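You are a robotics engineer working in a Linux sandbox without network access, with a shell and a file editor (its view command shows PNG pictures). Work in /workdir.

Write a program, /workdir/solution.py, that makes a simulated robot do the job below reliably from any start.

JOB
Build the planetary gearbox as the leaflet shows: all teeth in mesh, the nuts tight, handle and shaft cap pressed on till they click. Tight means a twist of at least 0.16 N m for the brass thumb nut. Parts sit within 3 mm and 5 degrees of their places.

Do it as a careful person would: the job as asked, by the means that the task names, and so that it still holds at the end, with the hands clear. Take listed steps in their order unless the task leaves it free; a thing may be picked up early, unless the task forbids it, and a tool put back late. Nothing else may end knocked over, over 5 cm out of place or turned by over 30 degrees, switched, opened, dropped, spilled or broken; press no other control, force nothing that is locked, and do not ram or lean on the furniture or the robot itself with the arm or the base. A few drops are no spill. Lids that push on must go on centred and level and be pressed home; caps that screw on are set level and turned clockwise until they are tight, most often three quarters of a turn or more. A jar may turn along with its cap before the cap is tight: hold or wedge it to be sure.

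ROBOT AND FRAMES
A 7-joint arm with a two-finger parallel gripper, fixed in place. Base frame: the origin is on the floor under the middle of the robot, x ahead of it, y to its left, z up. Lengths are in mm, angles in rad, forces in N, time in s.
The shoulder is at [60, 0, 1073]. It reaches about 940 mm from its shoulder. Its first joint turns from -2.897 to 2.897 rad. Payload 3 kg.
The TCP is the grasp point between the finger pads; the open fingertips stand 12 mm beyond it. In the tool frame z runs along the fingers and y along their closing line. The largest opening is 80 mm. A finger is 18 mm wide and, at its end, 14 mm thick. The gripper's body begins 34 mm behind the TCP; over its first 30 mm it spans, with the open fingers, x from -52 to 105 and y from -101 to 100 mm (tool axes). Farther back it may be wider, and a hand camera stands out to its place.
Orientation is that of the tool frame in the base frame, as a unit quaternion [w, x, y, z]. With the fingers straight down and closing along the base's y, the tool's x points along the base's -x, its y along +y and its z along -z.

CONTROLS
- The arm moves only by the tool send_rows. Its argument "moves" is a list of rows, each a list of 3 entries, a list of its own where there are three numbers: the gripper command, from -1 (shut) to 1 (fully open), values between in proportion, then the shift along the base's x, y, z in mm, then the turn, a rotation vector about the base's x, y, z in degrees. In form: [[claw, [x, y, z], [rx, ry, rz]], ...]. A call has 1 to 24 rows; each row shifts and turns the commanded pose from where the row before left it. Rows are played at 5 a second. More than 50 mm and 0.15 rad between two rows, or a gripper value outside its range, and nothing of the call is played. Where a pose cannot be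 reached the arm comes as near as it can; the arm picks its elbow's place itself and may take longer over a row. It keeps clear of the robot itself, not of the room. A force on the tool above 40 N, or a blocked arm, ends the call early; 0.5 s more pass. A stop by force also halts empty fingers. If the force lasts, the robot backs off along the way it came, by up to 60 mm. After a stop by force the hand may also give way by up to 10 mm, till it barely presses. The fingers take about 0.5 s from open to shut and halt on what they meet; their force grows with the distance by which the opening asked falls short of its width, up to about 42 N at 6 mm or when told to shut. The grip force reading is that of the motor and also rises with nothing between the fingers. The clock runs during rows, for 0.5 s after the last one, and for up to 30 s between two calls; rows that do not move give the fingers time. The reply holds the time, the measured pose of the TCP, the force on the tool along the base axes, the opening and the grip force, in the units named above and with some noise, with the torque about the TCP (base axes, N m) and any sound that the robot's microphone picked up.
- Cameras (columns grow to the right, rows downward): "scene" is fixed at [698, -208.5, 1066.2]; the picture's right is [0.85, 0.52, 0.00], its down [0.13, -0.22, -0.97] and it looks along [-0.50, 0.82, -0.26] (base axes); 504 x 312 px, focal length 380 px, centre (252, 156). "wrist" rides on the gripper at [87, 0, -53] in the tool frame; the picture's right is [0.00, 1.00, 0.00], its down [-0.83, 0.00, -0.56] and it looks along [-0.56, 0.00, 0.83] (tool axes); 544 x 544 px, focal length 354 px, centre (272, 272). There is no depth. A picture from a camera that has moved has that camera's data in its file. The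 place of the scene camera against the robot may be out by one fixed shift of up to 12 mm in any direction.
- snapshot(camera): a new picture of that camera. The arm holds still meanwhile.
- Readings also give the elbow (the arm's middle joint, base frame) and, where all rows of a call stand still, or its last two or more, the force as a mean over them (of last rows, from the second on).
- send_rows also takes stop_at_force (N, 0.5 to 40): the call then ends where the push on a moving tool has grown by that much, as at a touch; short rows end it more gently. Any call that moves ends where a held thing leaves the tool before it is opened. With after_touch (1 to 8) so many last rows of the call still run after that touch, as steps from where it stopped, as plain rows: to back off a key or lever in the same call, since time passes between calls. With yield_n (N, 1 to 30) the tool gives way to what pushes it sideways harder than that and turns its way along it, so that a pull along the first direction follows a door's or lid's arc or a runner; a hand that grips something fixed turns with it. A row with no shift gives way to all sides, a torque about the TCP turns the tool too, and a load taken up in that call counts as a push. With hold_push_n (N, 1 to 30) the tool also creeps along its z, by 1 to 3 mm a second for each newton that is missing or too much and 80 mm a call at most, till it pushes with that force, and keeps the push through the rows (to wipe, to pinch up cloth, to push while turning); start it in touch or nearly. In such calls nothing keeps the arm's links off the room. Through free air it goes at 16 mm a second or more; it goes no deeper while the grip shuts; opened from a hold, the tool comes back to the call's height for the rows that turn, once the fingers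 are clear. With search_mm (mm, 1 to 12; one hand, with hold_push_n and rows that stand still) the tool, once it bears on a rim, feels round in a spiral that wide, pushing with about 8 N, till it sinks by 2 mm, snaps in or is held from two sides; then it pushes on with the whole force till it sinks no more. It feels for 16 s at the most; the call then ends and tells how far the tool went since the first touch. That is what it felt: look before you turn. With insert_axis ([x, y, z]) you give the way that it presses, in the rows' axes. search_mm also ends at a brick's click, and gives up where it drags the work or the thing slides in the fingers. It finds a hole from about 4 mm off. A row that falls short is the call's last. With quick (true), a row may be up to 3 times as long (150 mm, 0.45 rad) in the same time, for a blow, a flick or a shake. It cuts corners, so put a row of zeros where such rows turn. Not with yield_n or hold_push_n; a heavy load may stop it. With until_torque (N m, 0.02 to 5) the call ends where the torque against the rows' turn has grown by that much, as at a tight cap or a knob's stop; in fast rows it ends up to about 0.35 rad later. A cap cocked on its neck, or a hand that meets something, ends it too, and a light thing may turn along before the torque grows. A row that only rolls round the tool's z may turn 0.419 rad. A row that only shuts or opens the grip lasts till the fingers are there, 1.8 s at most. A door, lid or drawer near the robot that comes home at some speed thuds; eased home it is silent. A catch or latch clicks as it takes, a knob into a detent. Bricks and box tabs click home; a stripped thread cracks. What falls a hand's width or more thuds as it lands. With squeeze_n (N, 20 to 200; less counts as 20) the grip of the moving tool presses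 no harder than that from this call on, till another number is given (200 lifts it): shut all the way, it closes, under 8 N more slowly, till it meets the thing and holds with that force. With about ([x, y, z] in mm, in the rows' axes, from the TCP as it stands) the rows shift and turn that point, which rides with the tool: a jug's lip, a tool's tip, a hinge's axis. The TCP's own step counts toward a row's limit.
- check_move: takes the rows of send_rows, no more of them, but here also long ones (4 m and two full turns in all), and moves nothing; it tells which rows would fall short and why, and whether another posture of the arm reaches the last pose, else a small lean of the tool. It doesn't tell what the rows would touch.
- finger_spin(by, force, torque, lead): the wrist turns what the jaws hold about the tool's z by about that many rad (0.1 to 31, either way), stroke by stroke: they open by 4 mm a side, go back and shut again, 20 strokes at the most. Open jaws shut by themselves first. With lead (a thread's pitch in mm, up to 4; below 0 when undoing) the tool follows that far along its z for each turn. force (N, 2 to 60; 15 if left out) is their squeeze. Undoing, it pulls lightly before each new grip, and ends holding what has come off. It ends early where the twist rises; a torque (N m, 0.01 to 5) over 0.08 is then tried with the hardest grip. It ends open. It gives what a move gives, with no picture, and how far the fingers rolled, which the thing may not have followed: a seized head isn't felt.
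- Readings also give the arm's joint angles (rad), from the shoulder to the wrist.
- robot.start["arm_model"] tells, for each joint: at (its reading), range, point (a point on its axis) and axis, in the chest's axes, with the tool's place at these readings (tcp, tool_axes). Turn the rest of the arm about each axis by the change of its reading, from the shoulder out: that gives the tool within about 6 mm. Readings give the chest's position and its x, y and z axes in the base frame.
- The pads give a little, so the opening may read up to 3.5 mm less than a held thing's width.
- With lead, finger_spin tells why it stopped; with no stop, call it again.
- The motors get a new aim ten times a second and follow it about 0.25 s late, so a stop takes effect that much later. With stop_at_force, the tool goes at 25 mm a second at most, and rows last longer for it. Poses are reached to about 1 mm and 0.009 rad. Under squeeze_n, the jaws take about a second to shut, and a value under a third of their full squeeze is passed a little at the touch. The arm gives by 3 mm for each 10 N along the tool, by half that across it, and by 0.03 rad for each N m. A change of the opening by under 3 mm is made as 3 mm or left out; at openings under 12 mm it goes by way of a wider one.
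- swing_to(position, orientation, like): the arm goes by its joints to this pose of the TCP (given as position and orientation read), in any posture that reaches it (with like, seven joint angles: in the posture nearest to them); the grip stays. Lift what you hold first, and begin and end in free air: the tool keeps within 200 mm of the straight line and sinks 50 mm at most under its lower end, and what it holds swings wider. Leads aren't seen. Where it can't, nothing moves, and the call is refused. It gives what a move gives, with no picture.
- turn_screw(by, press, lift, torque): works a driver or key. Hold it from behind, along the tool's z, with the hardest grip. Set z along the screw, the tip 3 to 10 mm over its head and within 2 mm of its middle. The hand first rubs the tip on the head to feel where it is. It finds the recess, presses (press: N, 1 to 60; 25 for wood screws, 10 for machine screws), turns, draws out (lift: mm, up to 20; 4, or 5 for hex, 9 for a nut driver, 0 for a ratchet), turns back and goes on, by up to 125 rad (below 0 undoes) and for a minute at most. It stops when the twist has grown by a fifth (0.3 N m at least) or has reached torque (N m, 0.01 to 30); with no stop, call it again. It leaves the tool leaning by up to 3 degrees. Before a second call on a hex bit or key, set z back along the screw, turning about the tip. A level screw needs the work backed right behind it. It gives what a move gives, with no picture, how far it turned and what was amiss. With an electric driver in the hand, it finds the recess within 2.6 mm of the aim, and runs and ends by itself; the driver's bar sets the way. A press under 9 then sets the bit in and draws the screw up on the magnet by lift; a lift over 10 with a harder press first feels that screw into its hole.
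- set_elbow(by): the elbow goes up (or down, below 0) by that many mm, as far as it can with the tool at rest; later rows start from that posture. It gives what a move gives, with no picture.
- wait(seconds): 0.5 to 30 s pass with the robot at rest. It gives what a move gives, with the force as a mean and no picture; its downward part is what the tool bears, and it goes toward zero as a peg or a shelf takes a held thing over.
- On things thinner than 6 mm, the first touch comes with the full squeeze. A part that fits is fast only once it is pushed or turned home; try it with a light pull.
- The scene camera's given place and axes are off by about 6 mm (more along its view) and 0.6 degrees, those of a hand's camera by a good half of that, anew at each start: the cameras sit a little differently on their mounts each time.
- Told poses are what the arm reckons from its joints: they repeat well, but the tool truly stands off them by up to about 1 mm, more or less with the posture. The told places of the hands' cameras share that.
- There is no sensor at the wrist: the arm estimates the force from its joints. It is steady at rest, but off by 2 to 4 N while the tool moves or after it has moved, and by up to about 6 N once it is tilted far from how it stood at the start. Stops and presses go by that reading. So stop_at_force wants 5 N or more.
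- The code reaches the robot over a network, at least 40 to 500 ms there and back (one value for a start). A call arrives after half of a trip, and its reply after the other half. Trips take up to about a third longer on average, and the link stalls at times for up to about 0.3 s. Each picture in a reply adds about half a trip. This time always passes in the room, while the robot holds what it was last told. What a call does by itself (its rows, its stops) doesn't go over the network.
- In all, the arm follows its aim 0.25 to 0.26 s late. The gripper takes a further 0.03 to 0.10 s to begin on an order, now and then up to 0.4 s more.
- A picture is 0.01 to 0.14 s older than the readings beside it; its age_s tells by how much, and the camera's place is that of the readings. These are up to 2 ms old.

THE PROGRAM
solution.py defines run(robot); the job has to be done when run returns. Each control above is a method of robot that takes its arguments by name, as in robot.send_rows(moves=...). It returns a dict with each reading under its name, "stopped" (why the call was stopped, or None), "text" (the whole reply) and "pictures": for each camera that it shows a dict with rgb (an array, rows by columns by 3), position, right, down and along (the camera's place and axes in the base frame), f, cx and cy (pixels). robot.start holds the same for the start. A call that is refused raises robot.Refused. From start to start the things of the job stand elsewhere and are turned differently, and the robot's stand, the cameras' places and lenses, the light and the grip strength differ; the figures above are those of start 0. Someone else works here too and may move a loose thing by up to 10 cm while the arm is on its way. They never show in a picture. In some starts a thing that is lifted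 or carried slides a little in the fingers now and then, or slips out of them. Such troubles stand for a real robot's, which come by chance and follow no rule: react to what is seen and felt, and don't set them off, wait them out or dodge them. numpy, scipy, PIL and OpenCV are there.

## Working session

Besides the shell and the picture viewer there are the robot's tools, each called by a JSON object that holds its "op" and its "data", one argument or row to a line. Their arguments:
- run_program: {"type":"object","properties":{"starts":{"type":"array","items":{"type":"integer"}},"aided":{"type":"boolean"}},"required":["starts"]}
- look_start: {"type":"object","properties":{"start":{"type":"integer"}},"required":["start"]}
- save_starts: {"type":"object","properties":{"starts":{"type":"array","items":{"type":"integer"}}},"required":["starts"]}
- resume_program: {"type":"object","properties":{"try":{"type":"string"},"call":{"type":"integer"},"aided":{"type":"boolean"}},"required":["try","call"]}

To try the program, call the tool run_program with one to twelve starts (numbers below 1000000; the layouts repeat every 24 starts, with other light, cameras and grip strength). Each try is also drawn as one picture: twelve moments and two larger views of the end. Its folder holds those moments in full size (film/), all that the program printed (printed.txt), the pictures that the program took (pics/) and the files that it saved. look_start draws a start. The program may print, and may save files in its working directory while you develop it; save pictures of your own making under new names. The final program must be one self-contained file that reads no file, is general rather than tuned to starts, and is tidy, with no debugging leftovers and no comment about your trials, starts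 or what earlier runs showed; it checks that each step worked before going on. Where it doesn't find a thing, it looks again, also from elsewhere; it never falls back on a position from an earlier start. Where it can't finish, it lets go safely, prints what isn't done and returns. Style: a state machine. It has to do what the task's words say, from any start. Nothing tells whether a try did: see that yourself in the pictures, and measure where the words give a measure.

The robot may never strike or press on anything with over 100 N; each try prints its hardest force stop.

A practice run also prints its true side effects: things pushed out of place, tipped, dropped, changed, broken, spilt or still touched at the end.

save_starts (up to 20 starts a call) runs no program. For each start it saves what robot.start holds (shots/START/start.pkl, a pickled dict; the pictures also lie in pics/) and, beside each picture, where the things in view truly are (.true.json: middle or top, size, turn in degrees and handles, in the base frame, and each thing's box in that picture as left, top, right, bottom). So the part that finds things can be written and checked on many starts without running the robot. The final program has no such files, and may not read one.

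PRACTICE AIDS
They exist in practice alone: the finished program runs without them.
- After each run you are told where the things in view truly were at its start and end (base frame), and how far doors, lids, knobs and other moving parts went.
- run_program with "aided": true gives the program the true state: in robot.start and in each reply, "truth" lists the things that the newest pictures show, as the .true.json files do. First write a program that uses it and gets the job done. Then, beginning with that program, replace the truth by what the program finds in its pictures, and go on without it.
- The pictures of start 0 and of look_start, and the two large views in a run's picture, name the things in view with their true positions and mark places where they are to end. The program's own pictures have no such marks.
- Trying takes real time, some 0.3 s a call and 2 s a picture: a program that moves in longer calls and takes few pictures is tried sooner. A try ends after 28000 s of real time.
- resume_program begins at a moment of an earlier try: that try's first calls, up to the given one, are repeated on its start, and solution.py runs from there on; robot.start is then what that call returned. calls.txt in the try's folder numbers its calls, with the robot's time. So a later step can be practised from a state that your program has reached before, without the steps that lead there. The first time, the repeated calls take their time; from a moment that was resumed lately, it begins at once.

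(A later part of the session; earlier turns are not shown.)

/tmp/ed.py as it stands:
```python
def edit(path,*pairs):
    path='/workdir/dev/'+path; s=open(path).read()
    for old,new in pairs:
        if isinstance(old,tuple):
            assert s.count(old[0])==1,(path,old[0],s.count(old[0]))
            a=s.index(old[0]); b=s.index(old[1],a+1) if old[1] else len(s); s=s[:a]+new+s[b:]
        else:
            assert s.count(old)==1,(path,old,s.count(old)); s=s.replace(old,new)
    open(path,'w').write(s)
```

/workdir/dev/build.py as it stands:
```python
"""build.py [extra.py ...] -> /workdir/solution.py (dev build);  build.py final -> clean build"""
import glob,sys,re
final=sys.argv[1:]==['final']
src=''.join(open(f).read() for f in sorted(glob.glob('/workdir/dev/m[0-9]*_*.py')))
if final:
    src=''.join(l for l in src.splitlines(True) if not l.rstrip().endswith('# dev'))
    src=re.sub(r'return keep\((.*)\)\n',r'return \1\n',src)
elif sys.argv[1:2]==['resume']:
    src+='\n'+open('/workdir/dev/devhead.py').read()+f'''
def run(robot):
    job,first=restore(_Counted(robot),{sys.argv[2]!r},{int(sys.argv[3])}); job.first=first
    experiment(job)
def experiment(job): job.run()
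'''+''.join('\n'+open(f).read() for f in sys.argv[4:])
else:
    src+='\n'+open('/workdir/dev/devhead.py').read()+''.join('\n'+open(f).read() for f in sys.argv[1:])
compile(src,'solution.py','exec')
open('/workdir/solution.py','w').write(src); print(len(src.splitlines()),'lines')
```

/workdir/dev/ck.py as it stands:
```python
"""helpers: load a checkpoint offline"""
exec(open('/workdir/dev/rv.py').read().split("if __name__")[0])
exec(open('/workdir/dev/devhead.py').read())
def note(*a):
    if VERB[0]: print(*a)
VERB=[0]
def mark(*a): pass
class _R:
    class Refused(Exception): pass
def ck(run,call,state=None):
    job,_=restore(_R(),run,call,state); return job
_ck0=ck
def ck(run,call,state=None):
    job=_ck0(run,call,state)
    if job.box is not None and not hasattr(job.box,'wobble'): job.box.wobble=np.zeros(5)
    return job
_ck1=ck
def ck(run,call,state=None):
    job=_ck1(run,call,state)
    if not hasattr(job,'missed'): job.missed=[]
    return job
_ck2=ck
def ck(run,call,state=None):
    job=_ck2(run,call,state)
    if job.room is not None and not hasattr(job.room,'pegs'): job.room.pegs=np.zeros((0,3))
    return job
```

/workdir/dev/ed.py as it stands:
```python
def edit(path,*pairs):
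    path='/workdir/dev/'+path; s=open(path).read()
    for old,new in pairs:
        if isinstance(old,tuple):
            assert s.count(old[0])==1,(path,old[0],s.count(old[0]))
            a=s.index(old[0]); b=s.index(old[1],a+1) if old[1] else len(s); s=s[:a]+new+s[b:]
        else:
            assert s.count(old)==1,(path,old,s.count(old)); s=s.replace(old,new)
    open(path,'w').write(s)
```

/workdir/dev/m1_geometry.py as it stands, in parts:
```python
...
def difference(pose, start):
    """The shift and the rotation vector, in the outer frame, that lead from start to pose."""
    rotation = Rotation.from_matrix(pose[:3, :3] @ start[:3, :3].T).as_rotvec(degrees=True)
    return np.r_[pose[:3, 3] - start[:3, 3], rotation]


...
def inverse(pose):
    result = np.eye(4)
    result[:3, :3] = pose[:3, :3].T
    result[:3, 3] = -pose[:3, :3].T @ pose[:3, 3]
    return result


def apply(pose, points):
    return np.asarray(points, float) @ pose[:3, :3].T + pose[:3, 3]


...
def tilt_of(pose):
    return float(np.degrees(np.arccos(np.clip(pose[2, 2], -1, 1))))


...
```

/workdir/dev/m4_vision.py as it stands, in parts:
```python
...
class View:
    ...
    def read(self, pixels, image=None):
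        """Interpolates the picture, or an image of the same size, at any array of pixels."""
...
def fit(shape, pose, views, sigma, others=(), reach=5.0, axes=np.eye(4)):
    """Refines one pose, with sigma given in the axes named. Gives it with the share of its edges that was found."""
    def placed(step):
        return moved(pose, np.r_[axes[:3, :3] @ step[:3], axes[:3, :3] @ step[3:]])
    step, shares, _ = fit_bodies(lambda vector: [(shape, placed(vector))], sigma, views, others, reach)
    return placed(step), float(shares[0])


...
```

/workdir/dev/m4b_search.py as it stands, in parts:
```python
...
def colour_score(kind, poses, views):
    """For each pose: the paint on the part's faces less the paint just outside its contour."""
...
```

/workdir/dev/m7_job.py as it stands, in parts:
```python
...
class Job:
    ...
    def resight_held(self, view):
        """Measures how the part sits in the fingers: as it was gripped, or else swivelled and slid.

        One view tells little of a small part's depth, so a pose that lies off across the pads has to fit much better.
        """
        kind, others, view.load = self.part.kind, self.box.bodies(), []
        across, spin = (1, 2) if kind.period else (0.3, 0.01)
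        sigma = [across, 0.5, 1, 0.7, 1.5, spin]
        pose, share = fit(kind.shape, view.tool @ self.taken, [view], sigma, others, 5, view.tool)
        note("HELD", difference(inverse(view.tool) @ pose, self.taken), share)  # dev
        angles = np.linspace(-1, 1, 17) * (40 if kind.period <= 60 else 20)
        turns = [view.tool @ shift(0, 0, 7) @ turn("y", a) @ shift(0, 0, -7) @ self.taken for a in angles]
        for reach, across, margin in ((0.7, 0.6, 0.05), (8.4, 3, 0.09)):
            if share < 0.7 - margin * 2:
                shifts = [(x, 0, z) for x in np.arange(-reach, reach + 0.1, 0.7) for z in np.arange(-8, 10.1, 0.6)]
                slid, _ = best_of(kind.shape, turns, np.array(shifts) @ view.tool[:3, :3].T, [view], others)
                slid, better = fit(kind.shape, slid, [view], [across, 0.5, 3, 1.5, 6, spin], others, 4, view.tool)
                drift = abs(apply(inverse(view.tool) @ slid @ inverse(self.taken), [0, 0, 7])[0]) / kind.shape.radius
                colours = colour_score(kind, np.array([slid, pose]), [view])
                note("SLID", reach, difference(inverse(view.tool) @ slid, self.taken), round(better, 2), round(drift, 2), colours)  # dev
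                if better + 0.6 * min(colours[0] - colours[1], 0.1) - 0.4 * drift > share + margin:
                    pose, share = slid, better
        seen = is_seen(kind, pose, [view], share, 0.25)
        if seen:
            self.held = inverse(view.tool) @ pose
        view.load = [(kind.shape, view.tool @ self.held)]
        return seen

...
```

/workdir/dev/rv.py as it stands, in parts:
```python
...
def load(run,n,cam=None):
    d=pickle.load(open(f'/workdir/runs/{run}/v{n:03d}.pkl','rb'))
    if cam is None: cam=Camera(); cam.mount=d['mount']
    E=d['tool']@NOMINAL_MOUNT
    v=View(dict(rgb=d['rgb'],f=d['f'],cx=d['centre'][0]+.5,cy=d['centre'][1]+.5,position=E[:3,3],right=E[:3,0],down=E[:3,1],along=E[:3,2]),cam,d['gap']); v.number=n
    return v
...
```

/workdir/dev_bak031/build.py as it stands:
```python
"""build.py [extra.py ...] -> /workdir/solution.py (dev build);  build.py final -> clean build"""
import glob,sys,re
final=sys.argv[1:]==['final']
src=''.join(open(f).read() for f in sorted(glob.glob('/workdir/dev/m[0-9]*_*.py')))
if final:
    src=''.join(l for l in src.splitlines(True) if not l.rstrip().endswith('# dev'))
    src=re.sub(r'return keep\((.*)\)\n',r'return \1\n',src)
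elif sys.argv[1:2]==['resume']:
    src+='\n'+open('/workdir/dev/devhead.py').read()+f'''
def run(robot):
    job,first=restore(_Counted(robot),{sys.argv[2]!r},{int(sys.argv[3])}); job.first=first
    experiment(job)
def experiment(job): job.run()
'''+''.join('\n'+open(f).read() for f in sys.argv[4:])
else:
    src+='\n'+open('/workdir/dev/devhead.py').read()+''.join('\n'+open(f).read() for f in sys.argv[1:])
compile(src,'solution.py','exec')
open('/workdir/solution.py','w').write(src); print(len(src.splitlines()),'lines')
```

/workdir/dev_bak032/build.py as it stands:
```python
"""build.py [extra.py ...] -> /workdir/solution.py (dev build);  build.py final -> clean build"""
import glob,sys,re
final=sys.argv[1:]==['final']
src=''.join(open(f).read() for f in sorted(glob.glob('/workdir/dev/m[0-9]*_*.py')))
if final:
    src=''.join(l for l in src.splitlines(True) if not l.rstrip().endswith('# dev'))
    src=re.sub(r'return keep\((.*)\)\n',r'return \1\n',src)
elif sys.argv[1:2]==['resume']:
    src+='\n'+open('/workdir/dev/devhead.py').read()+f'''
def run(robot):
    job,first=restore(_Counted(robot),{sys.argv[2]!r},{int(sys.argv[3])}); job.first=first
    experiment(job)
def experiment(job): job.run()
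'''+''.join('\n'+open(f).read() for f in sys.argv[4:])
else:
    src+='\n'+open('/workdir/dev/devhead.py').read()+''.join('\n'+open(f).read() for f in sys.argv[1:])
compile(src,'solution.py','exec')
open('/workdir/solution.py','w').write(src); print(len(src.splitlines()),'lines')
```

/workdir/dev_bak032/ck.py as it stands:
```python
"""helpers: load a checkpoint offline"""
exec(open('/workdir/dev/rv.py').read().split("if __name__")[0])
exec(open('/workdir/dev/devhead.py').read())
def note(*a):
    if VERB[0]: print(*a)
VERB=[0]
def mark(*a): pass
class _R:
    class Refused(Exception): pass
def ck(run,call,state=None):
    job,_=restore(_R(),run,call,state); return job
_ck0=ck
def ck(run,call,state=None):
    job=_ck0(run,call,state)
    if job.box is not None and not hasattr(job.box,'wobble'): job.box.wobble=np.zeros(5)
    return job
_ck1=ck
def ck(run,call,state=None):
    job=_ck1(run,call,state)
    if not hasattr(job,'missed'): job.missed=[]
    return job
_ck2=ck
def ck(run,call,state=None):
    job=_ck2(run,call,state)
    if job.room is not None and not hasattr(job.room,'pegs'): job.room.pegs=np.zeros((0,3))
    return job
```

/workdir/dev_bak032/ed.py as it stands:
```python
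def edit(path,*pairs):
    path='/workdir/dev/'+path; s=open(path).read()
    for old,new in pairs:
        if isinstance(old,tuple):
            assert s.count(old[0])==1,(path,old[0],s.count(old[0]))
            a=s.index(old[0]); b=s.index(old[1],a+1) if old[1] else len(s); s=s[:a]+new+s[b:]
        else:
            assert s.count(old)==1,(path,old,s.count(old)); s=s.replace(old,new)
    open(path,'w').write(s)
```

View /workdir/pics/a.png

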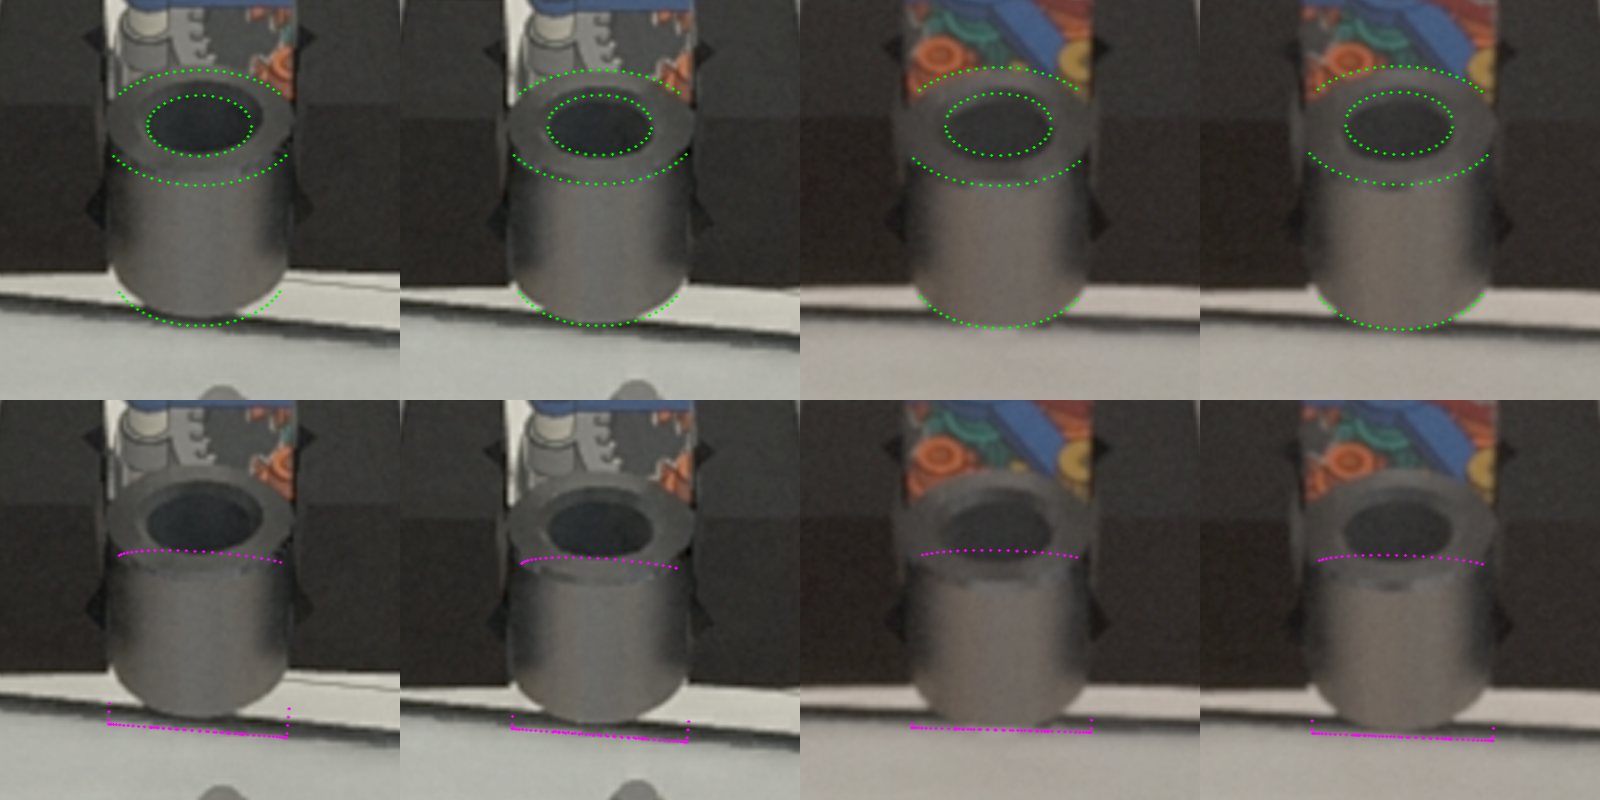

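```bash
cd /workdir && cat > /tmp/e.py <<'EOF'
exec(open('/workdir/dev/ed.py').read())
edit('m7_job.py',
('''        One view tells little of a small part's depth, so a pose that lies off across the pads has to fit much better.
''','''        One view of a small part is easily misread, so the farther a pose is from the gripped one, the better it must fit.
'''.replace("One view of a small part is easily misread, so the farther a pose is from the gripped one, the better it must fit.","One view is easily misread, so the farther a pose is from the gripped one, the better it has to fit.")),
(('''                drift = abs(apply(''','''                    pose, share = slid, better'''),'''                change = inverse(view.tool) @ slid @ inverse(self.taken)
                doubt = margin + 0.4 * abs(apply(change, [0, 0, 7])[0]) / kind.shape.radius + 0.005 * tilt_of(change)
                colours = colour_score(kind, np.array([slid, pose]), [view])
                note("SLID", reach, difference(inverse(view.tool) @ slid, self.taken), round(better, 2), round(doubt, 2), colours)  # dev
                if better + 0.6 * min(colours[0] - colours[1], 0.1) > share + doubt:
'''))
EOF
python /tmp/e.py; cat > /tmp/h.py <<'EOF'
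exec(open('/workdir/dev/ck.py').read())
import re
cv2.setNumThreads(1)
def nums(l): return [float(x) for x in re.findall(r'-?\d+\.?\d*(?:e-?\d+)?',l)]
runs=[d.split('/')[-1] for d in sorted(glob.glob('/workdir/runs/03*_*')+glob.glob('/workdir/runs/02[579]_*'),reverse=True)][int(sys.argv[1])::2]
for run in runs:
    L=open('/workdir/runs/'+run+'/log.txt').read().split('\n')
    S=[(i,l.split()[1],l.split()[2],int(l.split()[-1])) for i,l in enumerate(L) if l.startswith('=====')]
    taken=None
    for k,(i,st,kind,call) in enumerate(S[:-1]):
        if st=='carry' and S[k-1][1]=='take': taken=call
        if st not in('align','start'): continue
        B=L[i:S[k+1][0]]; H=[nums(l) for l in B if l.startswith('HELD')]; D=[nums(l) for l in B if l.startswith('SLID')]
        if not H or not any(d[7]>H[0][-1]+0.03 and abs(d[5])>6.5 for d in D): continue
        n=[int(l.split()[1]) for l in B if l.startswith('VIEW')][0]
        try:
            T=ck(run,taken,'carry').taken; job=ck(run,S[k+1][3],S[k+1][1]); before=ck(run,call,st)
        except Exception as e: continue
        job.part=before.part; job.taken=T; job.held=T
        v=load(run,n,job.arm.camera); seen=job.resight_held(v)
        b=difference(job.held,T); d=max(D,key=lambda d:d[7])
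        print(run,n,st,kind,'held %.2f'%H[0][-1],'logged',[d[1],d[3],d[5]],'%.2f'%d[7],'new',b[[0,2,4]].round(1),seen,'->',S[k+1][1],flush=True)
EOF
export OMP_NUM_THREADS=1; (timeout 200 python /tmp/h.py 0 > /tmp/h0.txt 2>&1 & timeout 200 python /tmp/h.py 1 > /tmp/h1.txt 2>&1; wait); cat /tmp/h0.txt /tmp/h1.txt | sort
```

```text
025_start30 122 align handle held 0.55 logged [1.67, 0.66, 12.11] 0.58 new [0.1 0.7 2.5] True -> start
025_start33 89 align sleeve held 0.43 logged [3.02, -5.7, 30.44] 0.62 new [ 3.  -5.7 30.4] True -> align
025_start33 90 align sleeve held 0.22 logged [-3.37, 6.06, -30.92] 0.56 new [-0.2  0.3 -0.6] True -> align
025_start53 110 align crank held 0.21 logged [0.86, -0.29, 11.47] 0.66 new [ 0.9 -0.3 11.5] True -> align
029_start82 24 align carrier held 0.13 logged [-1.02, -2.34, -9.52] 0.16 new [0. 0. 0.] False -> set_down
030_start125 43 start bearing held 0.22 logged [-4.8, -2.12, -39.21] 0.49 new [ -2.2  -2.8 -44.4] True -> press
030_start125 52 start bearing held 0.33 logged [-4.44, -7.11, 24.32] 0.50 new [0.  0.2 1.8] True -> back_off
030_start126 27 align bearing held 0.49 logged [5.25, 4.28, 40.13] 0.64 new [-0.2  0.2 -0.3] True -> set_down
030_start131 121 align handle held 0.48 logged [-0.18, 0.97, 6.6] 0.54 new [-0.3  0.5  1.5] True -> start
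030_start22 45 start bearing held 0.21 logged [2.74, -7.74, -47.86] 0.51 new [ -2.9  -3.8 -37.2] True -> back_off
030_start22 86 align sleeve held 0.49 logged [3.55, -4.44, 27.8] 0.63 new [-0.2 -0.8 -3.5] True -> align
030_start22 87 align sleeve held 0.26 logged [-3.45, 4.28, -26.06] 0.56 new [-0.3  0.1  1.6] True -> align
030_start23 102 align sleeve held 0.55 logged [4.59, 2.46, 40.27] 0.63 new [-0.  -0.4 -1. ] True -> set_down
030_start23 78 align sleeve held 0.49 logged [-1.93, 8.06, 40.31] 0.71 new [-0.   0.  -1.1] True -> set_down
030_start23 81 align sleeve held 0.49 logged [4.61, 4.29, 40.66] 0.70 new [ 0.   0.6 -1.2] True -> set_down
030_start23 84 align sleeve held 0.58 logged [4.78, 2.4, 40.64] 0.68 new [ 0.1 -0.4 -0.5] True -> set_down
030_start23 87 align sleeve held 0.56 logged [3.88, 3.85, 40.28] 0.71 new [ 0.2 -0.  -1.5] True -> set_down
030_start23 90 align sleeve held 0.59 logged [4.26, 3.04, 40.15] 0.68 new [-0.  -0.3 -0.9] True -> set_down
030_start23 93 align sleeve held 0.50 logged [3.83, 3.59, 40.07] 0.72 new [ 0.2 -0.2 -1.2] True -> set_down
030_start23 96 align sleeve held 0.55 logged [4.39, 2.84, 39.8] 0.66 new [-0.1 -0.2 -2.6] True -> set_down
030_start23 99 align sleeve held 0.51 logged [3.99, 3.7, 40.16] 0.71 new [ 0.1  0.  -0.8] True -> set_down
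031_start22 50 start bearing held 0.45 logged [0.79, -2.36, -9.04] 0.61 new [-1.6 -4.5 -9. ] True -> press
031_start22 59 start bearing held 0.16 logged [-1.43, -4.91, -41.79] 0.48 new [ -5.   -3.3 -44. ] True -> back_off
031_start22 69 start bearing held 0.13 logged [-0.98, -0.92, -21.12] 0.41 new [ -2.9  -0.3 -22.8] True -> press
031_start3 33 align bearing held 0.45 logged [-1.05, -4.14, 29.86] 0.55 new [ 0.1 -0.   1.8] True -> start
032_start15 72 align sleeve held 0.49 logged [5.75, 2.5, 41.27] 0.63 new [-0.1 -0.3 -1. ] True -> set_down
032_start15 75 align sleeve held 0.55 logged [4.69, 3.88, 41.18] 0.64 new [-0.3  0.3 -0.8] True -> set_down
032_start16 123 align handle held 0.59 logged [1.99, 0.15, 8.67] 0.62 new [ 0.2  0.5 -0.1] True -> align
032_start18 131 start handle held 0.39 logged [0.71, 1.13, 7.79] 0.44 new [0.2 0.9 1.1] True -> press
032_start18 19 align collar held 0.45 logged [4.48, -7.95, 31.63] 0.63 new [ 0.3 -0.  -1. ] True -> lower
032_start18 79 align sleeve held 0.47 logged [4.43, 3.33, 41.52] 0.63 new [-0.1  0.4 -1.4] True -> set_down
032_start18 83 align sleeve held 0.46 logged [4.84, 3.58, 41.57] 0.66 new [ 0.1  0.4 -1. ] True -> set_down
032_start18 86 align sleeve held 0.54 logged [4.1, 3.58, 41.31] 0.61 new [-0.3  0.8 -1. ] True -> lower
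032_start20 27 align bearing held 0.56 logged [3.7, 7.08, 38.67] 0.70 new [-0.1  0.5  0.1] True -> align
```

```bash
cd /workdir && rm -rf dev_bak033 && cp -r dev dev_bak033 && python dev/build.py final && python dev/lint.py; awk 'length>120' solution.py | wc -l; grep -n -E "\bnote\(|\bmark\(|checkpoint|pickle|open\(|# dev|truth" solution.py; grep -n "#" solution.py | grep -v -E "# ---|^[0-9]+:# " ; cp solution.py dev_bak033/final.py
```

```text
2636 lines
unused globals set()
unused methods []
unused attrs []
unknown attrs set()
unused local scan 657 {'score'}
LEFTOVER 1256     def reopen(self, step):
LEFTOVER 2075                 box.reopen(step)
0
1256:    def reopen(self, step):
2075:                box.reopen(step)
1444:NUT_TWIST = 0.22  # the 0.16 N m asked for, and a margin for the reading's scatter
1445:PRESSED = {BEARING: 12, CAP: 0, HANDLE: 0}  # the push fits, and the opening of the fingers that press them home
1446:SNUG = (*PRESSED, NUT)  # the parts that have to meet their seat within a millimetre
1447:SEEKING = {  # the turns by which a part feels for its mesh, its hexagon or its posts
1449:NEAR_LOOKS = (150, -50, 0, 30), (190, 40, -15, 40), (150, 0, -15, 110)  # each: height, roll, lean and distance short
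1490:        self.loose, self.missed = [], []  # the parts that lie about, and where one was looked for in vain
1491:        self.hints = []  # the places that had a part's paint but not its edges
1492:        self.part = self.grasp = self.width = None  # the part in work, the tool's pose on it and its width there
1493:        self.clearance = 13  # how much wider than the part the fingers open
1494:        self.gripped, self.sag = None, 0  # the opening as it was gripped, and how much lower than known it may hang
1495:        self.held = self.taken = None  # the part's pose in the tool frame, as last seen and as it was gripped
1497:        self.views, self.turned = [], 0  # the pictures of the seat, and the turn that the carrier is to be given
1498:        self.seated_tool, self.drop = None, 0.0  # the tool's pose with the part seated, and how far it stays above that
```

{"op": "run_program", "data": {
  "starts": [46,47,144,145,146,148,149,150,153,154]
}}

```text
start 46: the program ran to its end; ended at 1472 s after 702 calls; force stops 0; side effects: none; picture: runs/033_start46/film.png
truly, at the start (base frame, mm): gearbox foot middle [535.0, 583.0, 783.0], turned -143.0 degrees; thrust collar middle [363.0, 645.0, 752.0], turned 105.0 degrees; planet carrier middle [456.0, 735.0, 760.0], turned -48.0 degrees; ring gear middle [309.0, 794.0, 755.0], turned -46.0 degrees; planet bearing middle [192.0, 742.0, 755.0], turned -46.0 degrees; planet gear middle [135.0, 722.0, 760.0], turned -148.0 degrees; planet bearing middle [230.0, 702.0, 755.0], turned -46.0 degrees; planet gear middle [191.0, 625.0, 760.0], turned 47.0 degrees; planet bearing middle [268.0, 662.0, 755.0], turned -46.0 degrees; planet gear middle [241.0, 564.0, 760.0], turned -33.0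 degrees; sun gear middle [675.0, 496.0, 773.0], turned -29.0 degrees; gearbox bridge middle [758.0, 350.0, 758.0], turned -48.0 degrees; spacer sleeve middle [550.0, 354.0, 755.0], turned -125.0 degrees; spacer sleeve middle [575.0, 227.0, 755.0], turned 112.0 degrees; spacer sleeve middle [609.0, 418.0, 755.0], turned -167.0 degrees; gearbox crank middle [709.0, 190.0, 760.0], turned -40.0 degrees
truly, at the end (base frame, mm): gearbox foot middle [515.0, 561.0, 783.0], turned -141.0 degrees; planet carrier middle [513.0, 554.0, 772.0], turned -15.0 degrees; ring gear middle [521.0, 553.0, 773.0], turned -141.0 degrees; planet gear middle [550.0, 570.0, 778.0], turned 163.0 degrees; planet gear middle [489.0, 586.0, 778.0], turned 43.0 degrees; planet gear middle [506.0, 526.0, 778.0], turned -76.0 degrees; sun gear middle [515.0, 561.0, 790.0], turned 5.0 degrees; gearbox bridge middle [522.0, 578.0, 798.0], turned -21.0 degrees; spacer sleeve middle [561.0, 504.0, 787.0], turned 86.0 degrees; spacer sleeve middle [442.0, 549.0, 787.0], turned -173.0 degrees; gearbox crank middle [515.0, 560.0, 816.0], turned 68.0 degrees; brass thumb nut middle [442.0, 549.0, 808.0], turned 103.0 degrees; brass thumb nut middle [541.0, 630.0, 808.0], turned -89.0 degrees; brass thumb nut middle [562.0, 504.0, 808.0], turned -162.0 degrees; crank handle middle [530.0, 597.0, 826.0], turned 95.0 degrees; shaft cap middle [515.0, 561.0, 824.0], turned -121.0 degrees
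All parts of the gearbox are fitted.

start 47: the program ran to its end; ended at 1119 s after 669 calls; force stops 0; side effects: none; picture: runs/033_start47/film.png
truly, at the start (base frame, mm): gearbox foot middle [382.0, 567.0, 783.0], turned -62.0 degrees; thrust collar middle [117.0, 602.0, 752.0], turned 13.0 degrees; planet carrier middle [238.0, 681.0, 760.0], turned 35.0 degrees; ring gear middle [168.0, 800.0, 755.0], turned -45.0 degrees; planet bearing middle [52.0, 745.0, 755.0], turned -45.0 degrees; planet gear middle [-34.0, 771.0, 752.0], turned 150.0 degrees; planet bearing middle [91.0, 706.0, 755.0], turned -45.0 degrees; planet gear middle [62.0, 642.0, 760.0], turned -45.0 degrees; planet bearing middle [129.0, 667.0, 755.0], turned -45.0 degrees; planet gear middle [141.0, 532.0, 760.0], turned -167.0 degrees; sun gear middle [566.0, 491.0, 773.0], turned -93.0 degrees; gearbox bridge middle [616.0, 362.0, 758.0], turned -45.0 degrees; spacer sleeve middle [472.0, 252.0, 755.0], turned 91.0 degrees; spacer sleeve middle [505.0, 313.0, 755.0], turned -49.0 degrees; spacer sleeve middle [527.0, 168.0, 755.0], turned -59.0 degrees; gearbox crank middle [544.0, 252.0, 760.0], turned -45.0 degrees
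truly, at the end (base frame, mm): gearbox foot middle [383.0, 567.0, 783.0], turned -62.0 degrees; planet carrier middle [389.0, 563.0, 772.0], turned 58.0 degrees; ring gear middle [391.0, 572.0, 773.0], turned -62.0 degrees; planet gear middle [413.0, 547.0, 778.0], turned 167.0 degrees; planet gear middle [384.0, 603.0, 778.0], turned -73.0 degrees; planet gear middle [351.0, 551.0, 778.0], turned 166.0 degrees; sun gear middle [382.0, 567.0, 790.0], turned -98.0 degrees; gearbox bridge middle [399.0, 576.0, 798.0], turned -61.0 degrees; spacer sleeve middle [320.0, 606.0, 787.0], turned 112.0 degrees; spacer sleeve middle [447.0, 602.0, 787.0], turned -22.0 degrees; gearbox crank middle [382.0, 566.0, 816.0], turned 23.0 degrees; brass thumb nut middle [448.0, 602.0, 808.0], turned -11.0 degrees; brass thumb nut middle [380.0, 493.0, 808.0], turned 96.0 degrees; brass thumb nut middle [320.0, 606.0, 808.0], turned 145.0 degrees; crank handle middle [419.0, 582.0, 826.0], turned 36.0 degrees; shaft cap middle [383.0, 567.0, 824.0], turned -28.0 degrees
All parts of the gearbox are fitted.

start 144: the program ran to its end; ended at 1083 s after 654 calls; force stops 0; side effects: none; picture: runs/033_start144/film.png
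truly, at the start (base frame, mm): gearbox foot middle [340.0, 583.0, 783.0], turned -47.0 degrees; thrust collar middle [166.0, 706.0, 752.0], turned 135.0 degrees; planet carrier middle [249.0, 755.0, 760.0], turned -18.0 degrees; ring gear middle [111.0, 844.0, 755.0], turned -43.0 degrees; planet bearing middle [-4.0, 785.0, 755.0], turned -43.0 degrees; planet gear middle [-84.0, 781.0, 756.0], turned -99.0 degrees; planet bearing middle [36.0, 747.0, 755.0], turned -43.0 degrees; planet gear middle [23.0, 661.0, 760.0], turned 8.0 degrees; planet bearing middle [76.0, 709.0, 755.0], turned -43.0 degrees; planet gear middle [74.0, 593.0, 760.0], turned 55.0 degrees; sun gear middle [497.0, 483.0, 773.0], turned -101.0 degrees; gearbox bridge middle [581.0, 397.0, 758.0], turned -45.0 degrees; spacer sleeve middle [374.0, 324.0, 755.0], turned -79.0 degrees; spacer sleeve middle [382.0, 375.0, 755.0], turned 143.0 degrees; spacer sleeve middle [473.0, 374.0, 755.0], turned -48.0 degrees; gearbox crank middle [509.0, 287.0, 760.0], turned -45.0 degrees
truly, at the end (base frame, mm): gearbox foot middle [340.0, 583.0, 783.0], turned -47.0 degrees; planet carrier middle [334.0, 578.0, 772.0], turned -49.0 degrees; ring gear middle [343.0, 573.0, 773.0], turned -167.0 degrees; planet gear middle [374.0, 571.0, 778.0], turned -117.0 degrees; planet gear middle [313.0, 558.0, 778.0], turned -27.0 degrees; planet gear middle [333.0, 618.0, 778.0], turned 31.0 degrees; sun gear middle [340.0, 582.0, 790.0], turned -82.0 degrees; gearbox bridge middle [354.0, 595.0, 798.0], turned -47.0 degrees; spacer sleeve middle [394.0, 632.0, 787.0], turned -65.0 degrees; spacer sleeve middle [357.0, 510.0, 787.0], turned 158.0 degrees; spacer sleeve middle [270.0, 604.0, 787.0],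 turned -19.0 degrees; gearbox crank middle [340.0, 582.0, 816.0], turned 40.0 degrees; brass thumb nut middle [269.0, 604.0, 808.0], turned -128.0 degrees; brass thumb nut middle [357.0, 510.0, 808.0], turned -133.0 degrees; brass thumb nut middle [394.0, 633.0, 808.0], turned -172.0 degrees; crank handle middle [370.0, 608.0, 826.0], turned 34.0 degrees
All parts of the gearbox are fitted.

start 145: the program ran to its end; ended at 1620 s after 791 calls; force stops 0; side effects: none; picture: runs/033_start145/film.png
truly, at the start (base frame, mm): gearbox foot middle [412.0, 503.0, 783.0], turned 132.0 degrees; thrust collar middle [234.0, 615.0, 752.0], turned -61.0 degrees; planet carrier middle [300.0, 723.0, 766.0], turned 140.0 degrees; ring gear middle [183.0, 781.0, 755.0], turned -40.0 degrees; planet bearing middle [72.0, 716.0, 755.0], turned -40.0 degrees; planet gear middle [14.0, 666.0, 760.0], turned -46.0 degrees; planet bearing middle [114.0, 680.0, 755.0], turned -40.0 degrees; planet gear middle [91.0, 615.0, 760.0], turned -40.0 degrees; planet bearing middle [156.0, 645.0, 755.0], turned -40.0 degrees; planet gear middle [170.0, 508.0, 760.0], turned 8.0 degrees; sun gear middle [596.0, 467.0, 773.0], turned -92.0 degrees; gearbox bridge middle [661.0, 333.0, 758.0], turned -45.0 degrees; spacer sleeve middle [515.0, 433.0, 755.0], turned -32.0 degrees; spacer sleeve middle [444.0, 341.0, 755.0], turned -45.0 degrees; spacer sleeve middle [476.0, 296.0, 755.0], turned -17.0 degrees; gearbox crank middle [589.0, 224.0, 760.0], turned -45.0 degrees
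truly, at the end (base frame, mm): gearbox foot middle [412.0, 502.0, 783.0], turned 131.0 degrees; planet carrier middle [417.0, 507.0, 772.0], turned 137.0 degrees; ring gear middle [421.0, 498.0, 773.0], turned -109.0 degrees; planet gear middle [423.0, 467.0, 778.0], turned -76.0 degrees; planet gear middle [436.0, 528.0, 778.0], turned -77.0 degrees; planet gear middle [376.0, 510.0, 778.0], turned -77.0 degrees; sun gear middle [412.0, 501.0, 790.0], turned -22.0 degrees; gearbox bridge middle [408.0, 520.0, 798.0], turned 11.0 degrees; spacer sleeve middle [482.0, 477.0, 787.0], turned -69.0 degrees; spacer sleeve middle [355.0, 453.0, 787.0], turned -58.0 degrees; gearbox crank middle [412.0, 501.0, 816.0], turned 101.0 degrees; brass thumb nut middle [356.0, 453.0, 808.0], turned -96.0 degrees; brass thumb nut middle [482.0, 477.0, 808.0], turned 19.0 degrees; brass thumb nut middle [398.0, 574.0, 808.0], turned -174.0 degrees; crank handle middle [404.0, 540.0, 826.0], turned 29.0 degrees; shaft cap middle [412.0, 502.0, 824.0], turned 67.0 degrees
All parts of the gearbox are fitted.

start 146: the program ran to its end; ended at 1167 s after 645 calls; force stops 0; side effects: none; picture: runs/033_start146/film.png
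truly, at the start (base frame, mm): gearbox foot middle [656.0, 245.0, 783.0], turned -97.0 degrees; thrust collar middle [607.0, 454.0, 752.0], turned -3.0 degrees; planet carrier middle [725.0, 431.0, 760.0], turned 1.0 degrees; ring gear middle [679.0, 561.0, 755.0], turned -91.0 degrees; planet gear middle [493.0, 604.0, 760.0], turned -91.0 degrees; planet bearing middle [557.0, 552.0, 755.0], turned -91.0 degrees; planet gear middle [491.0, 529.0, 760.0], turned -91.0 degrees; planet bearing middle [555.0, 497.0, 755.0], turned -91.0 degrees; planet gear middle [486.0, 437.0, 760.0], turned -37.0 degrees; sun gear middle [709.0, 51.0, 773.0], turned 83.0 degrees; gearbox bridge middle [708.0, -78.0, 758.0], turned -90.0 degrees; spacer sleeve middle [544.0, -148.0, 755.0], turned 116.0 degrees; spacer sleeve middle [600.0, -147.0, 755.0], turned 27.0 degrees; spacer sleeve middle [642.0, 72.0, 755.0], turned 43.0 degrees; gearbox crank middle [575.0, -73.0, 760.0], turned -66.0 degrees; brass thumb nut middle [492.0, 14.0, 754.0], turned -105.0 degrees
truly, at the end (base frame, mm): gearbox foot middle [656.0, 245.0, 783.0], turned -96.0 degrees; planet carrier middle [649.0, 246.0, 772.0], turned -103.0 degrees; ring gear middle [651.0, 237.0, 773.0], turned 143.0 degrees; planet gear middle [681.0, 271.0, 778.0], turned -98.0 degrees; planet gear middle [621.0, 253.0, 778.0], turned -98.0 degrees; planet gear middle [667.0, 210.0, 778.0], turned 23.0 degrees; sun gear middle [656.0, 244.0, 790.0], turned 56.0 degrees; gearbox bridge middle [675.0, 243.0, 798.0], turned -96.0 degrees; spacer sleeve middle [730.0, 236.0, 787.0], turned 155.0 degrees; spacer sleeve middle [613.0, 185.0, 787.0], turned 90.0 degrees; spacer sleeve middle [627.0, 312.0, 787.0],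 turned 61.0 degrees; gearbox crank middle [656.0, 244.0, 816.0], turned -2.0 degrees; brass thumb nut middle [613.0, 185.0, 808.0], turned -17.0 degrees; brass thumb nut middle [627.0, 312.0, 808.0], turned 107.0 degrees; brass thumb nut middle [730.0, 236.0, 808.0], turned 92.0 degrees; crank handle middle [696.0, 243.0, 826.0], turned 7.0 degrees
All parts of the gearbox are fitted.

start 148: the program ran to its end; ended at 1302 s after 663 calls; force stops 0; side effects: none; picture: runs/033_start148/film.png
truly, at the start (base frame, mm): gearbox foot middle [402.0, 515.0, 783.0], turned -45.0 degrees; planet carrier middle [291.0, 628.0, 760.0], turned -106.0 degrees; ring gear middle [203.0, 765.0, 755.0], turned -45.0 degrees; planet gear middle [45.0, 660.0, 760.0], turned -45.0 degrees; planet gear middle [98.0, 607.0, 760.0], turned -45.0 degrees; planet gear middle [165.0, 524.0, 760.0], turned -93.0 degrees; sun gear middle [575.0, 417.0, 773.0], turned 10.0 degrees; gearbox bridge middle [670.0, 336.0, 758.0], turned -45.0 degrees; spacer sleeve middle [496.0, 388.0, 755.0], turned -122.0 degrees; spacer sleeve middle [558.0, 250.0, 755.0], turned -48.0 degrees; spacer sleeve middle [534.0, 354.0, 755.0], turned 56.0 degrees; gearbox crank middle [395.0, 312.0, 760.0], turned 179.0 degrees; brass thumb nut middle [549.0, 309.0, 754.0], turned 29.0 degrees; brass thumb nut middle [470.0, 262.0, 754.0], turned -45.0 degrees; brass thumb nut middle [499.0, 195.0, 754.0], turned 164.0 degrees; crank handle middle [543.0, 150.0, 757.0], turned -110.0 degrees
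truly, at the end (base frame, mm): gearbox foot middle [403.0, 515.0, 783.0], turned -46.0 degrees; planet carrier middle [397.0, 510.0, 772.0], turned -51.0 degrees; ring gear middle [410.0, 522.0, 773.0], turned -46.0 degrees; planet gear middle [398.0, 551.0, 778.0], turned -48.0 degrees; planet gear middle [437.0, 502.0, 778.0], turned -107.0 degrees; planet gear middle [375.0, 492.0, 778.0], turned -110.0 degrees; sun gear middle [403.0, 515.0, 790.0], turned -11.0 degrees; gearbox bridge middle [417.0, 528.0, 798.0], turned -46.0 degrees; spacer sleeve middle [332.0, 535.0, 787.0], turned -88.0 degrees; spacer sleeve middle [456.0, 566.0, 787.0], turned -16.0 degrees; gearbox crank middle [404.0, 515.0, 816.0], turned 167.0 degrees; brass thumb nut middle [421.0, 443.0, 808.0], turned 103.0 degrees; brass thumb nut middle [332.0, 535.0, 808.0], turned 42.0 degrees; brass thumb nut middle [456.0, 566.0, 808.0], turned -100.0 degrees; crank handle middle [365.0, 524.0, 826.0], turned 53.0 degrees; shaft cap middle [403.0, 515.0, 824.0], turned 175.0 degrees
All parts of the gearbox are fitted.

start 149: the program ran to its end; ended at 1146 s after 669 calls; force stops 0; side effects: none; picture: runs/033_start149/film.png
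truly, at the start (base frame, mm): gearbox foot middle [399.0, 561.0, 783.0], turned 144.0 degrees; thrust collar middle [210.0, 695.0, 752.0], turned -39.0 degrees; planet carrier middle [280.0, 732.0, 766.0], turned 135.0 degrees; ring gear middle [168.0, 800.0, 755.0], turned -45.0 degrees; planet gear middle [-23.0, 759.0, 752.0], turned 148.0 degrees; planet gear middle [62.0, 642.0, 760.0], turned -45.0 degrees; planet bearing middle [129.0, 667.0, 755.0], turned -45.0 degrees; planet gear middle [96.0, 581.0, 760.0], turned 88.0 degrees; sun gear middle [576.0, 486.0, 773.0], turned 151.0 degrees; gearbox bridge middle [616.0, 362.0, 758.0], turned -45.0 degrees; spacer sleeve middle [436.0, 416.0, 755.0], turned 137.0 degrees; spacer sleeve middle [474.0, 208.0, 755.0], turned -87.0 degrees; spacer sleeve middle [512.0, 400.0, 755.0], turned 77.0 degrees; gearbox crank middle [544.0, 252.0, 760.0], turned -45.0 degrees; brass thumb nut middle [474.0, 265.0, 754.0], turned -52.0 degrees; brass thumb nut middle [500.0, 323.0, 754.0], turned 44.0 degrees
truly, at the end (base frame, mm): gearbox foot middle [399.0, 561.0, 783.0], turned 144.0 degrees; planet carrier middle [402.0, 568.0, 772.0], turned 152.0 degrees; ring gear middle [396.0, 569.0, 773.0], turned 24.0 degrees; planet gear middle [363.0, 560.0, 778.0], turned 57.0 degrees; planet gear middle [416.0, 593.0, 778.0], turned -95.0 degrees; planet gear middle [418.0, 531.0, 778.0], turned 88.0 degrees; sun gear middle [399.0, 561.0, 790.0], turned 173.0 degrees; gearbox bridge middle [392.0, 578.0, 798.0], turned 24.0 degrees; spacer sleeve middle [472.0, 554.0, 787.0], turned -60.0 degrees; spacer sleeve middle [356.0, 501.0, 787.0], turned 34.0 degrees; gearbox crank middle [399.0, 561.0, 816.0], turned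 115.0 degrees; brass thumb nut middle [368.0, 629.0, 808.0], turned 52.0 degrees; brass thumb nut middle [356.0, 501.0, 808.0], turned 84.0 degrees; brass thumb nut middle [473.0, 554.0, 808.0], turned 150.0 degrees; crank handle middle [382.0, 597.0, 826.0], turned 100.0 degrees; shaft cap middle [399.0, 561.0, 824.0], turned -86.0 degrees
All parts of the gearbox are fitted.

start 150: the program ran to its end; ended at 1128 s after 624 calls; force stops 0; side effects: none; picture: runs/033_start150/film.png
truly, at the start (base frame, mm): gearbox foot middle [366.0, 479.0, 783.0], turned -45.0 degrees; thrust collar middle [194.0, 537.0, 752.0], turned -116.0 degrees; planet carrier middle [243.0, 617.0, 760.0], turned 161.0 degrees; ring gear middle [142.0, 763.0, 755.0], turned 37.0 degrees; planet bearing middle [52.0, 674.0, 755.0], turned -45.0 degrees; planet gear middle [-11.0, 715.0, 752.0], turned 173.0 degrees; planet bearing middle [91.0, 635.0, 755.0], turned -45.0 degrees; planet gear middle [1.0, 585.0, 760.0], turned 119.0 degrees; planet bearing middle [129.0, 596.0, 755.0], turned -45.0 degrees; planet gear middle [102.0, 498.0, 760.0], turned 141.0 degrees; sun gear middle [526.0, 385.0, 773.0], turned 24.0 degrees; gearbox bridge middle [616.0, 291.0, 758.0], turned -45.0 degrees; spacer sleeve middle [420.0, 273.0, 755.0], turned -29.0 degrees; spacer sleeve middle [447.0, 355.0, 755.0], turned 116.0 degrees; spacer sleeve middle [434.0, 313.0, 755.0], turned 120.0 degrees; gearbox crank middle [544.0, 181.0, 760.0], turned -45.0 degrees
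truly, at the end (base frame, mm): gearbox foot middle [368.0, 479.0, 783.0], turned -45.0 degrees; planet carrier middle [365.0, 486.0, 772.0], turned -159.0 degrees; ring gear middle [359.0, 481.0, 773.0], turned 75.0 degrees; planet gear middle [355.0, 512.0, 778.0], turned 140.0 degrees; planet gear middle [345.0, 451.0, 778.0], turned 82.0 degrees; planet gear middle [403.0, 473.0, 778.0], turned 50.0 degrees; sun gear middle [367.0, 479.0, 790.0], turned 38.0 degrees; gearbox bridge middle [381.0, 492.0, 798.0], turned -45.0 degrees; spacer sleeve middle [387.0, 407.0, 787.0], turned 22.0 degrees; spacer sleeve middle [296.0, 497.0, 787.0], turned 170.0 degrees; spacer sleeve middle [420.0, 531.0, 787.0], turned 121.0 degrees; gearbox crank middle [367.0, 478.0, 816.0], turned 40.0 degrees; brass thumb nut middle [420.0, 531.0, 808.0], turned 77.0 degrees; brass thumb nut middle [296.0, 498.0, 808.0], turned 35.0 degrees; brass thumb nut middle [387.0, 407.0, 808.0], turned 56.0 degrees; crank handle middle [397.0, 504.0, 826.0], turned -12.0 degrees
All parts of the gearbox are fitted.

start 153: the program ran to its end; ended at 1372 s after 718 calls; force stops 0; side effects: none; picture: runs/033_start153/film.png
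truly, at the start (base frame, mm): gearbox foot middle [490.0, 590.0, 783.0], turned -45.0 degrees; planet carrier middle [364.0, 712.0, 760.0], turned 132.0 degrees; ring gear middle [274.0, 835.0, 755.0], turned -45.0 degrees; planet gear middle [114.0, 813.0, 756.0], turned -64.0 degrees; planet gear middle [89.0, 723.0, 760.0], turned 7.0 degrees; planet gear middle [165.0, 650.0, 760.0], turned -162.0 degrees; sun gear middle [684.0, 529.0, 773.0], turned -164.0 degrees; gearbox bridge middle [722.0, 397.0, 758.0], turned -45.0 degrees; spacer sleeve middle [600.0, 416.0, 755.0], turned 57.0 degrees; spacer sleeve middle [550.0, 454.0, 755.0], turned -141.0 degrees; spacer sleeve middle [571.0, 390.0, 755.0], turned 130.0 degrees; gearbox crank middle [643.0, 268.0, 760.0], turned 157.0 degrees; brass thumb nut middle [489.0, 409.0, 754.0], turned -163.0 degrees; brass thumb nut middle [606.0, 357.0, 754.0], turned 17.0 degrees; brass thumb nut middle [566.0, 249.0, 754.0], turned 162.0 degrees; crank handle middle [537.0, 361.0, 757.0], turned 158.0 degrees
truly, at the end (base frame, mm): gearbox foot middle [484.0, 579.0, 783.0], turned -48.0 degrees; planet carrier middle [491.0, 578.0, 772.0], turned 79.0 degrees; ring gear middle [491.0, 586.0, 773.0], turned -48.0 degrees; planet gear middle [520.0, 573.0, 778.0], turned -77.0 degrees; planet gear middle [460.0, 552.0, 778.0], turned -45.0 degrees; planet gear middle [472.0, 613.0, 778.0], turned -167.0 degrees; sun gear middle [484.0, 580.0, 790.0], turned -139.0 degrees; gearbox bridge middle [466.0, 585.0, 798.0], turned 72.0 degrees; spacer sleeve middle [539.0, 629.0, 787.0], turned 103.0 degrees; spacer sleeve middle [413.0, 602.0, 787.0], turned -85.0 degrees; spacer sleeve middle [499.0, 507.0,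 787.0], turned 134.0 degrees; gearbox crank middle [484.0, 580.0, 816.0], turned -77.0 degrees; brass thumb nut middle [539.0, 629.0, 808.0], turned -95.0 degrees; brass thumb nut middle [413.0, 602.0, 808.0], turned 97.0 degrees; brass thumb nut middle [500.0, 507.0, 808.0], turned -119.0 degrees; crank handle middle [493.0, 541.0, 826.0], turned 36.0 degrees
All parts of the gearbox are fitted.

start 154: the program ran to its end; ended at 1266 s after 690 calls; force stops 0; side effects: none; picture: runs/033_start154/film.png
truly, at the start (base frame, mm): gearbox foot middle [343.0, 598.0, 783.0], turned -48.0 degrees; thrust collar middle [104.0, 597.0, 752.0], turned -81.0 degrees; planet carrier middle [268.0, 780.0, 760.0], turned -116.0 degrees; ring gear middle [141.0, 850.0, 755.0], turned -47.0 degrees; planet bearing middle [23.0, 798.0, 755.0], turned -47.0 degrees; planet gear middle [-61.0, 791.0, 757.0], turned 166.0 degrees; planet bearing middle [61.0, 758.0, 755.0], turned -47.0 degrees; planet gear middle [75.0, 644.0, 760.0], turned 125.0 degrees; planet bearing middle [99.0, 718.0, 755.0], turned -47.0 degrees; planet gear middle [169.0, 718.0, 760.0], turned -72.0 degrees; sun gear middle [438.0, 494.0, 773.0], turned 61.0 degrees; gearbox bridge middle [581.0, 397.0, 758.0], turned -45.0 degrees; spacer sleeve middle [384.0, 419.0, 755.0], turned -45.0 degrees; spacer sleeve middle [352.0, 403.0, 755.0], turned -51.0 degrees; spacer sleeve middle [485.0, 214.0, 755.0], turned -3.0 degrees; gearbox crank middle [459.0, 315.0, 760.0], turned 147.0 degrees
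truly, at the end (base frame, mm): gearbox foot middle [343.0, 598.0, 783.0], turned -48.0 degrees; planet carrier middle [342.0, 606.0, 772.0], turned -175.0 degrees; ring gear middle [345.0, 589.0, 773.0], turned -168.0 degrees; planet gear middle [375.0, 583.0, 778.0], turned -168.0 degrees; planet gear middle [340.0, 634.0, 778.0], turned 103.0 degrees; planet gear middle [313.0, 578.0, 778.0], turned -78.0 degrees; sun gear middle [343.0, 598.0, 790.0], turned 41.0 degrees; gearbox bridge middle [357.0, 611.0, 798.0], turned -48.0 degrees; spacer sleeve middle [358.0, 526.0, 787.0], turned -81.0 degrees; spacer sleeve middle [398.0, 647.0, 787.0], turned -58.0 degrees; spacer sleeve middle [273.0, 621.0, 787.0], turned 49.0 degrees; gearbox crank middle [343.0, 598.0, 816.0], turned -79.0 degrees; brass thumb nut middle [358.0, 526.0, 808.0], turned 109.0 degrees; brass thumb nut middle [398.0, 647.0, 808.0], turned 32.0 degrees; brass thumb nut middle [273.0, 621.0, 808.0], turned -86.0 degrees; crank handle middle [350.0, 559.0, 826.0], turned 75.0 degrees
All parts of the gearbox are fitted.
```

```bash
cd /workdir; cmp solution.py dev_bak033/final.py && echo same; ls runs/033_start46 runs/033_start46/pics | head -30; ls runs/033_start46/pics | tail -4; head -c 1500 runs/033_start46/calls.txt; echo; tail -n 25 runs/033_start46/calls.txt | cut -c1-220; cat runs/033_start*/printed.txt
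```

```text
same
runs/033_start46:
calls.txt
film
film.png
pics
printed.txt
solution.py

runs/033_start46/pics:
000_scene.json
000_scene.png
000_wrist.json
000_wrist.png
003_wrist.json
003_wrist.png
006_wrist.json
006_wrist.png
010_wrist.json
010_wrist.png
013_wrist.json
013_wrist.png
015_wrist.json
015_wrist.png
018_wrist.json
018_wrist.png
020_wrist.json
020_wrist.png
022_wrist.json
022_wrist.png
025_wrist.json
760_wrist.json
760_wrist.png
762_wrist.json
762_wrist.png
1 6.2 s send_rows
2 6.6 s snapshot
3 12.6 s send_rows
4 13.0 s snapshot
5 15.2 s set_elbow
6 18.4 s send_rows
7 18.8 s snapshot
8 23.8 s send_rows
9 24.3 s snapshot
10 27.4 s send_rows
11 27.9 s snapshot
12 31.6 s send_rows
13 32.0 s snapshot
14 34.2 s send_rows
15 34.6 s snapshot
16 36.6 s send_rows
17 37.0 s snapshot
18 39.4 s send_rows
19 39.8 s snapshot
20 42.1 s send_rows
21 42.6 s snapshot
22 45.0 s send_rows
23 45.4 s snapshot
24 47.8 s send_rows
25 48.2 s snapshot
26 50.3 s send_rows
27 50.8 s snapshot
28 52.7 s send_rows
29 53.2 s snapshot
30 55.4 s send_rows
31 55.8 s snapshot
32 57.8 s send_rows
33 58.2 s snapshot
34 60.3 s send_rows
35 60.8 s snapshot
36 87.8 s send_rows
37 88.2 s snapshot
38 90.2 s send_rows
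39 93.0 s send_rows
40 94.4 s send_rows
41 97.7 s send_rows
42 99.6 s send_rows
43 102.1 s send_rows
44 104.5 s send_rows
45 104.9 s snapshot
46 108.3 s send_rows
47 108.8 s snapshot
48 113.6 s send_rows
49 114.0 s snapshot
50 117.8 s send_rows
51 118.9 s send_rows
52 121.3 s send_rows
53 121.8 s snapshot
54 123.3 s send_rows
55 124.7 s send_rows
56 126.4 s send_rows
57 129.8 s send_rows
58 130.2 s snapshot
59 131.8 s send_rows
60 134.4 s send_rows
61 138.2 s send_rows
62 139.5 s send_rows
63 141.6 s send_rows
64 143.1 s send_rows
65 143.6 s snapshot
66 147.0 s send_rows
67 147.5 s snapshot
68 149.1 s send_rows
69 151.4 s send_rows
70 151.8 s snapshot
71 153.7 s send_rows
72 155.1 s send_rows
73 156.8 s send_rows
74 160.3 s send_rows
75 160.7 s snapshot
76 16
678 1429.9 s send_rows
679 1431.0 s send_rows
680 1432.2 s send_rows
681 1433.7 s send_rows
682 1435.9 s send_rows
683 1438.5 s send_rows
684 1439.1 s snapshot
685 1441.6 s send_rows
686 1443.5 s send_rows
687 1445.1 s send_rows
688 1445.6 s snapshot
689 1447.8 s send_rows
690 1449.0 s send_rows
691 1450.2 s send_rows
692 1453.5 s send_rows
693 1456.0 s send_rows
694 1457.8 s send_rows
695 1459.5 s send_rows
696 1461.1 s send_rows
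697 1461.5 s snapshot
698 1464.6 s send_rows
699 1465.0 s snapshot
700 1468.8 s send_rows
701 1469.2 s snapshot
702 1471.9 s send_rows
All parts of the gearbox are fitted.
All parts of the gearbox are fitted.
All parts of the gearbox are fitted.
All parts of the gearbox are fitted.
All parts of the gearbox are fitted.
All parts of the gearbox are fitted.
All parts of the gearbox are fitted.
All parts of the gearbox are fitted.
All parts of the gearbox are fitted.
All parts of the gearbox are fitted.
```

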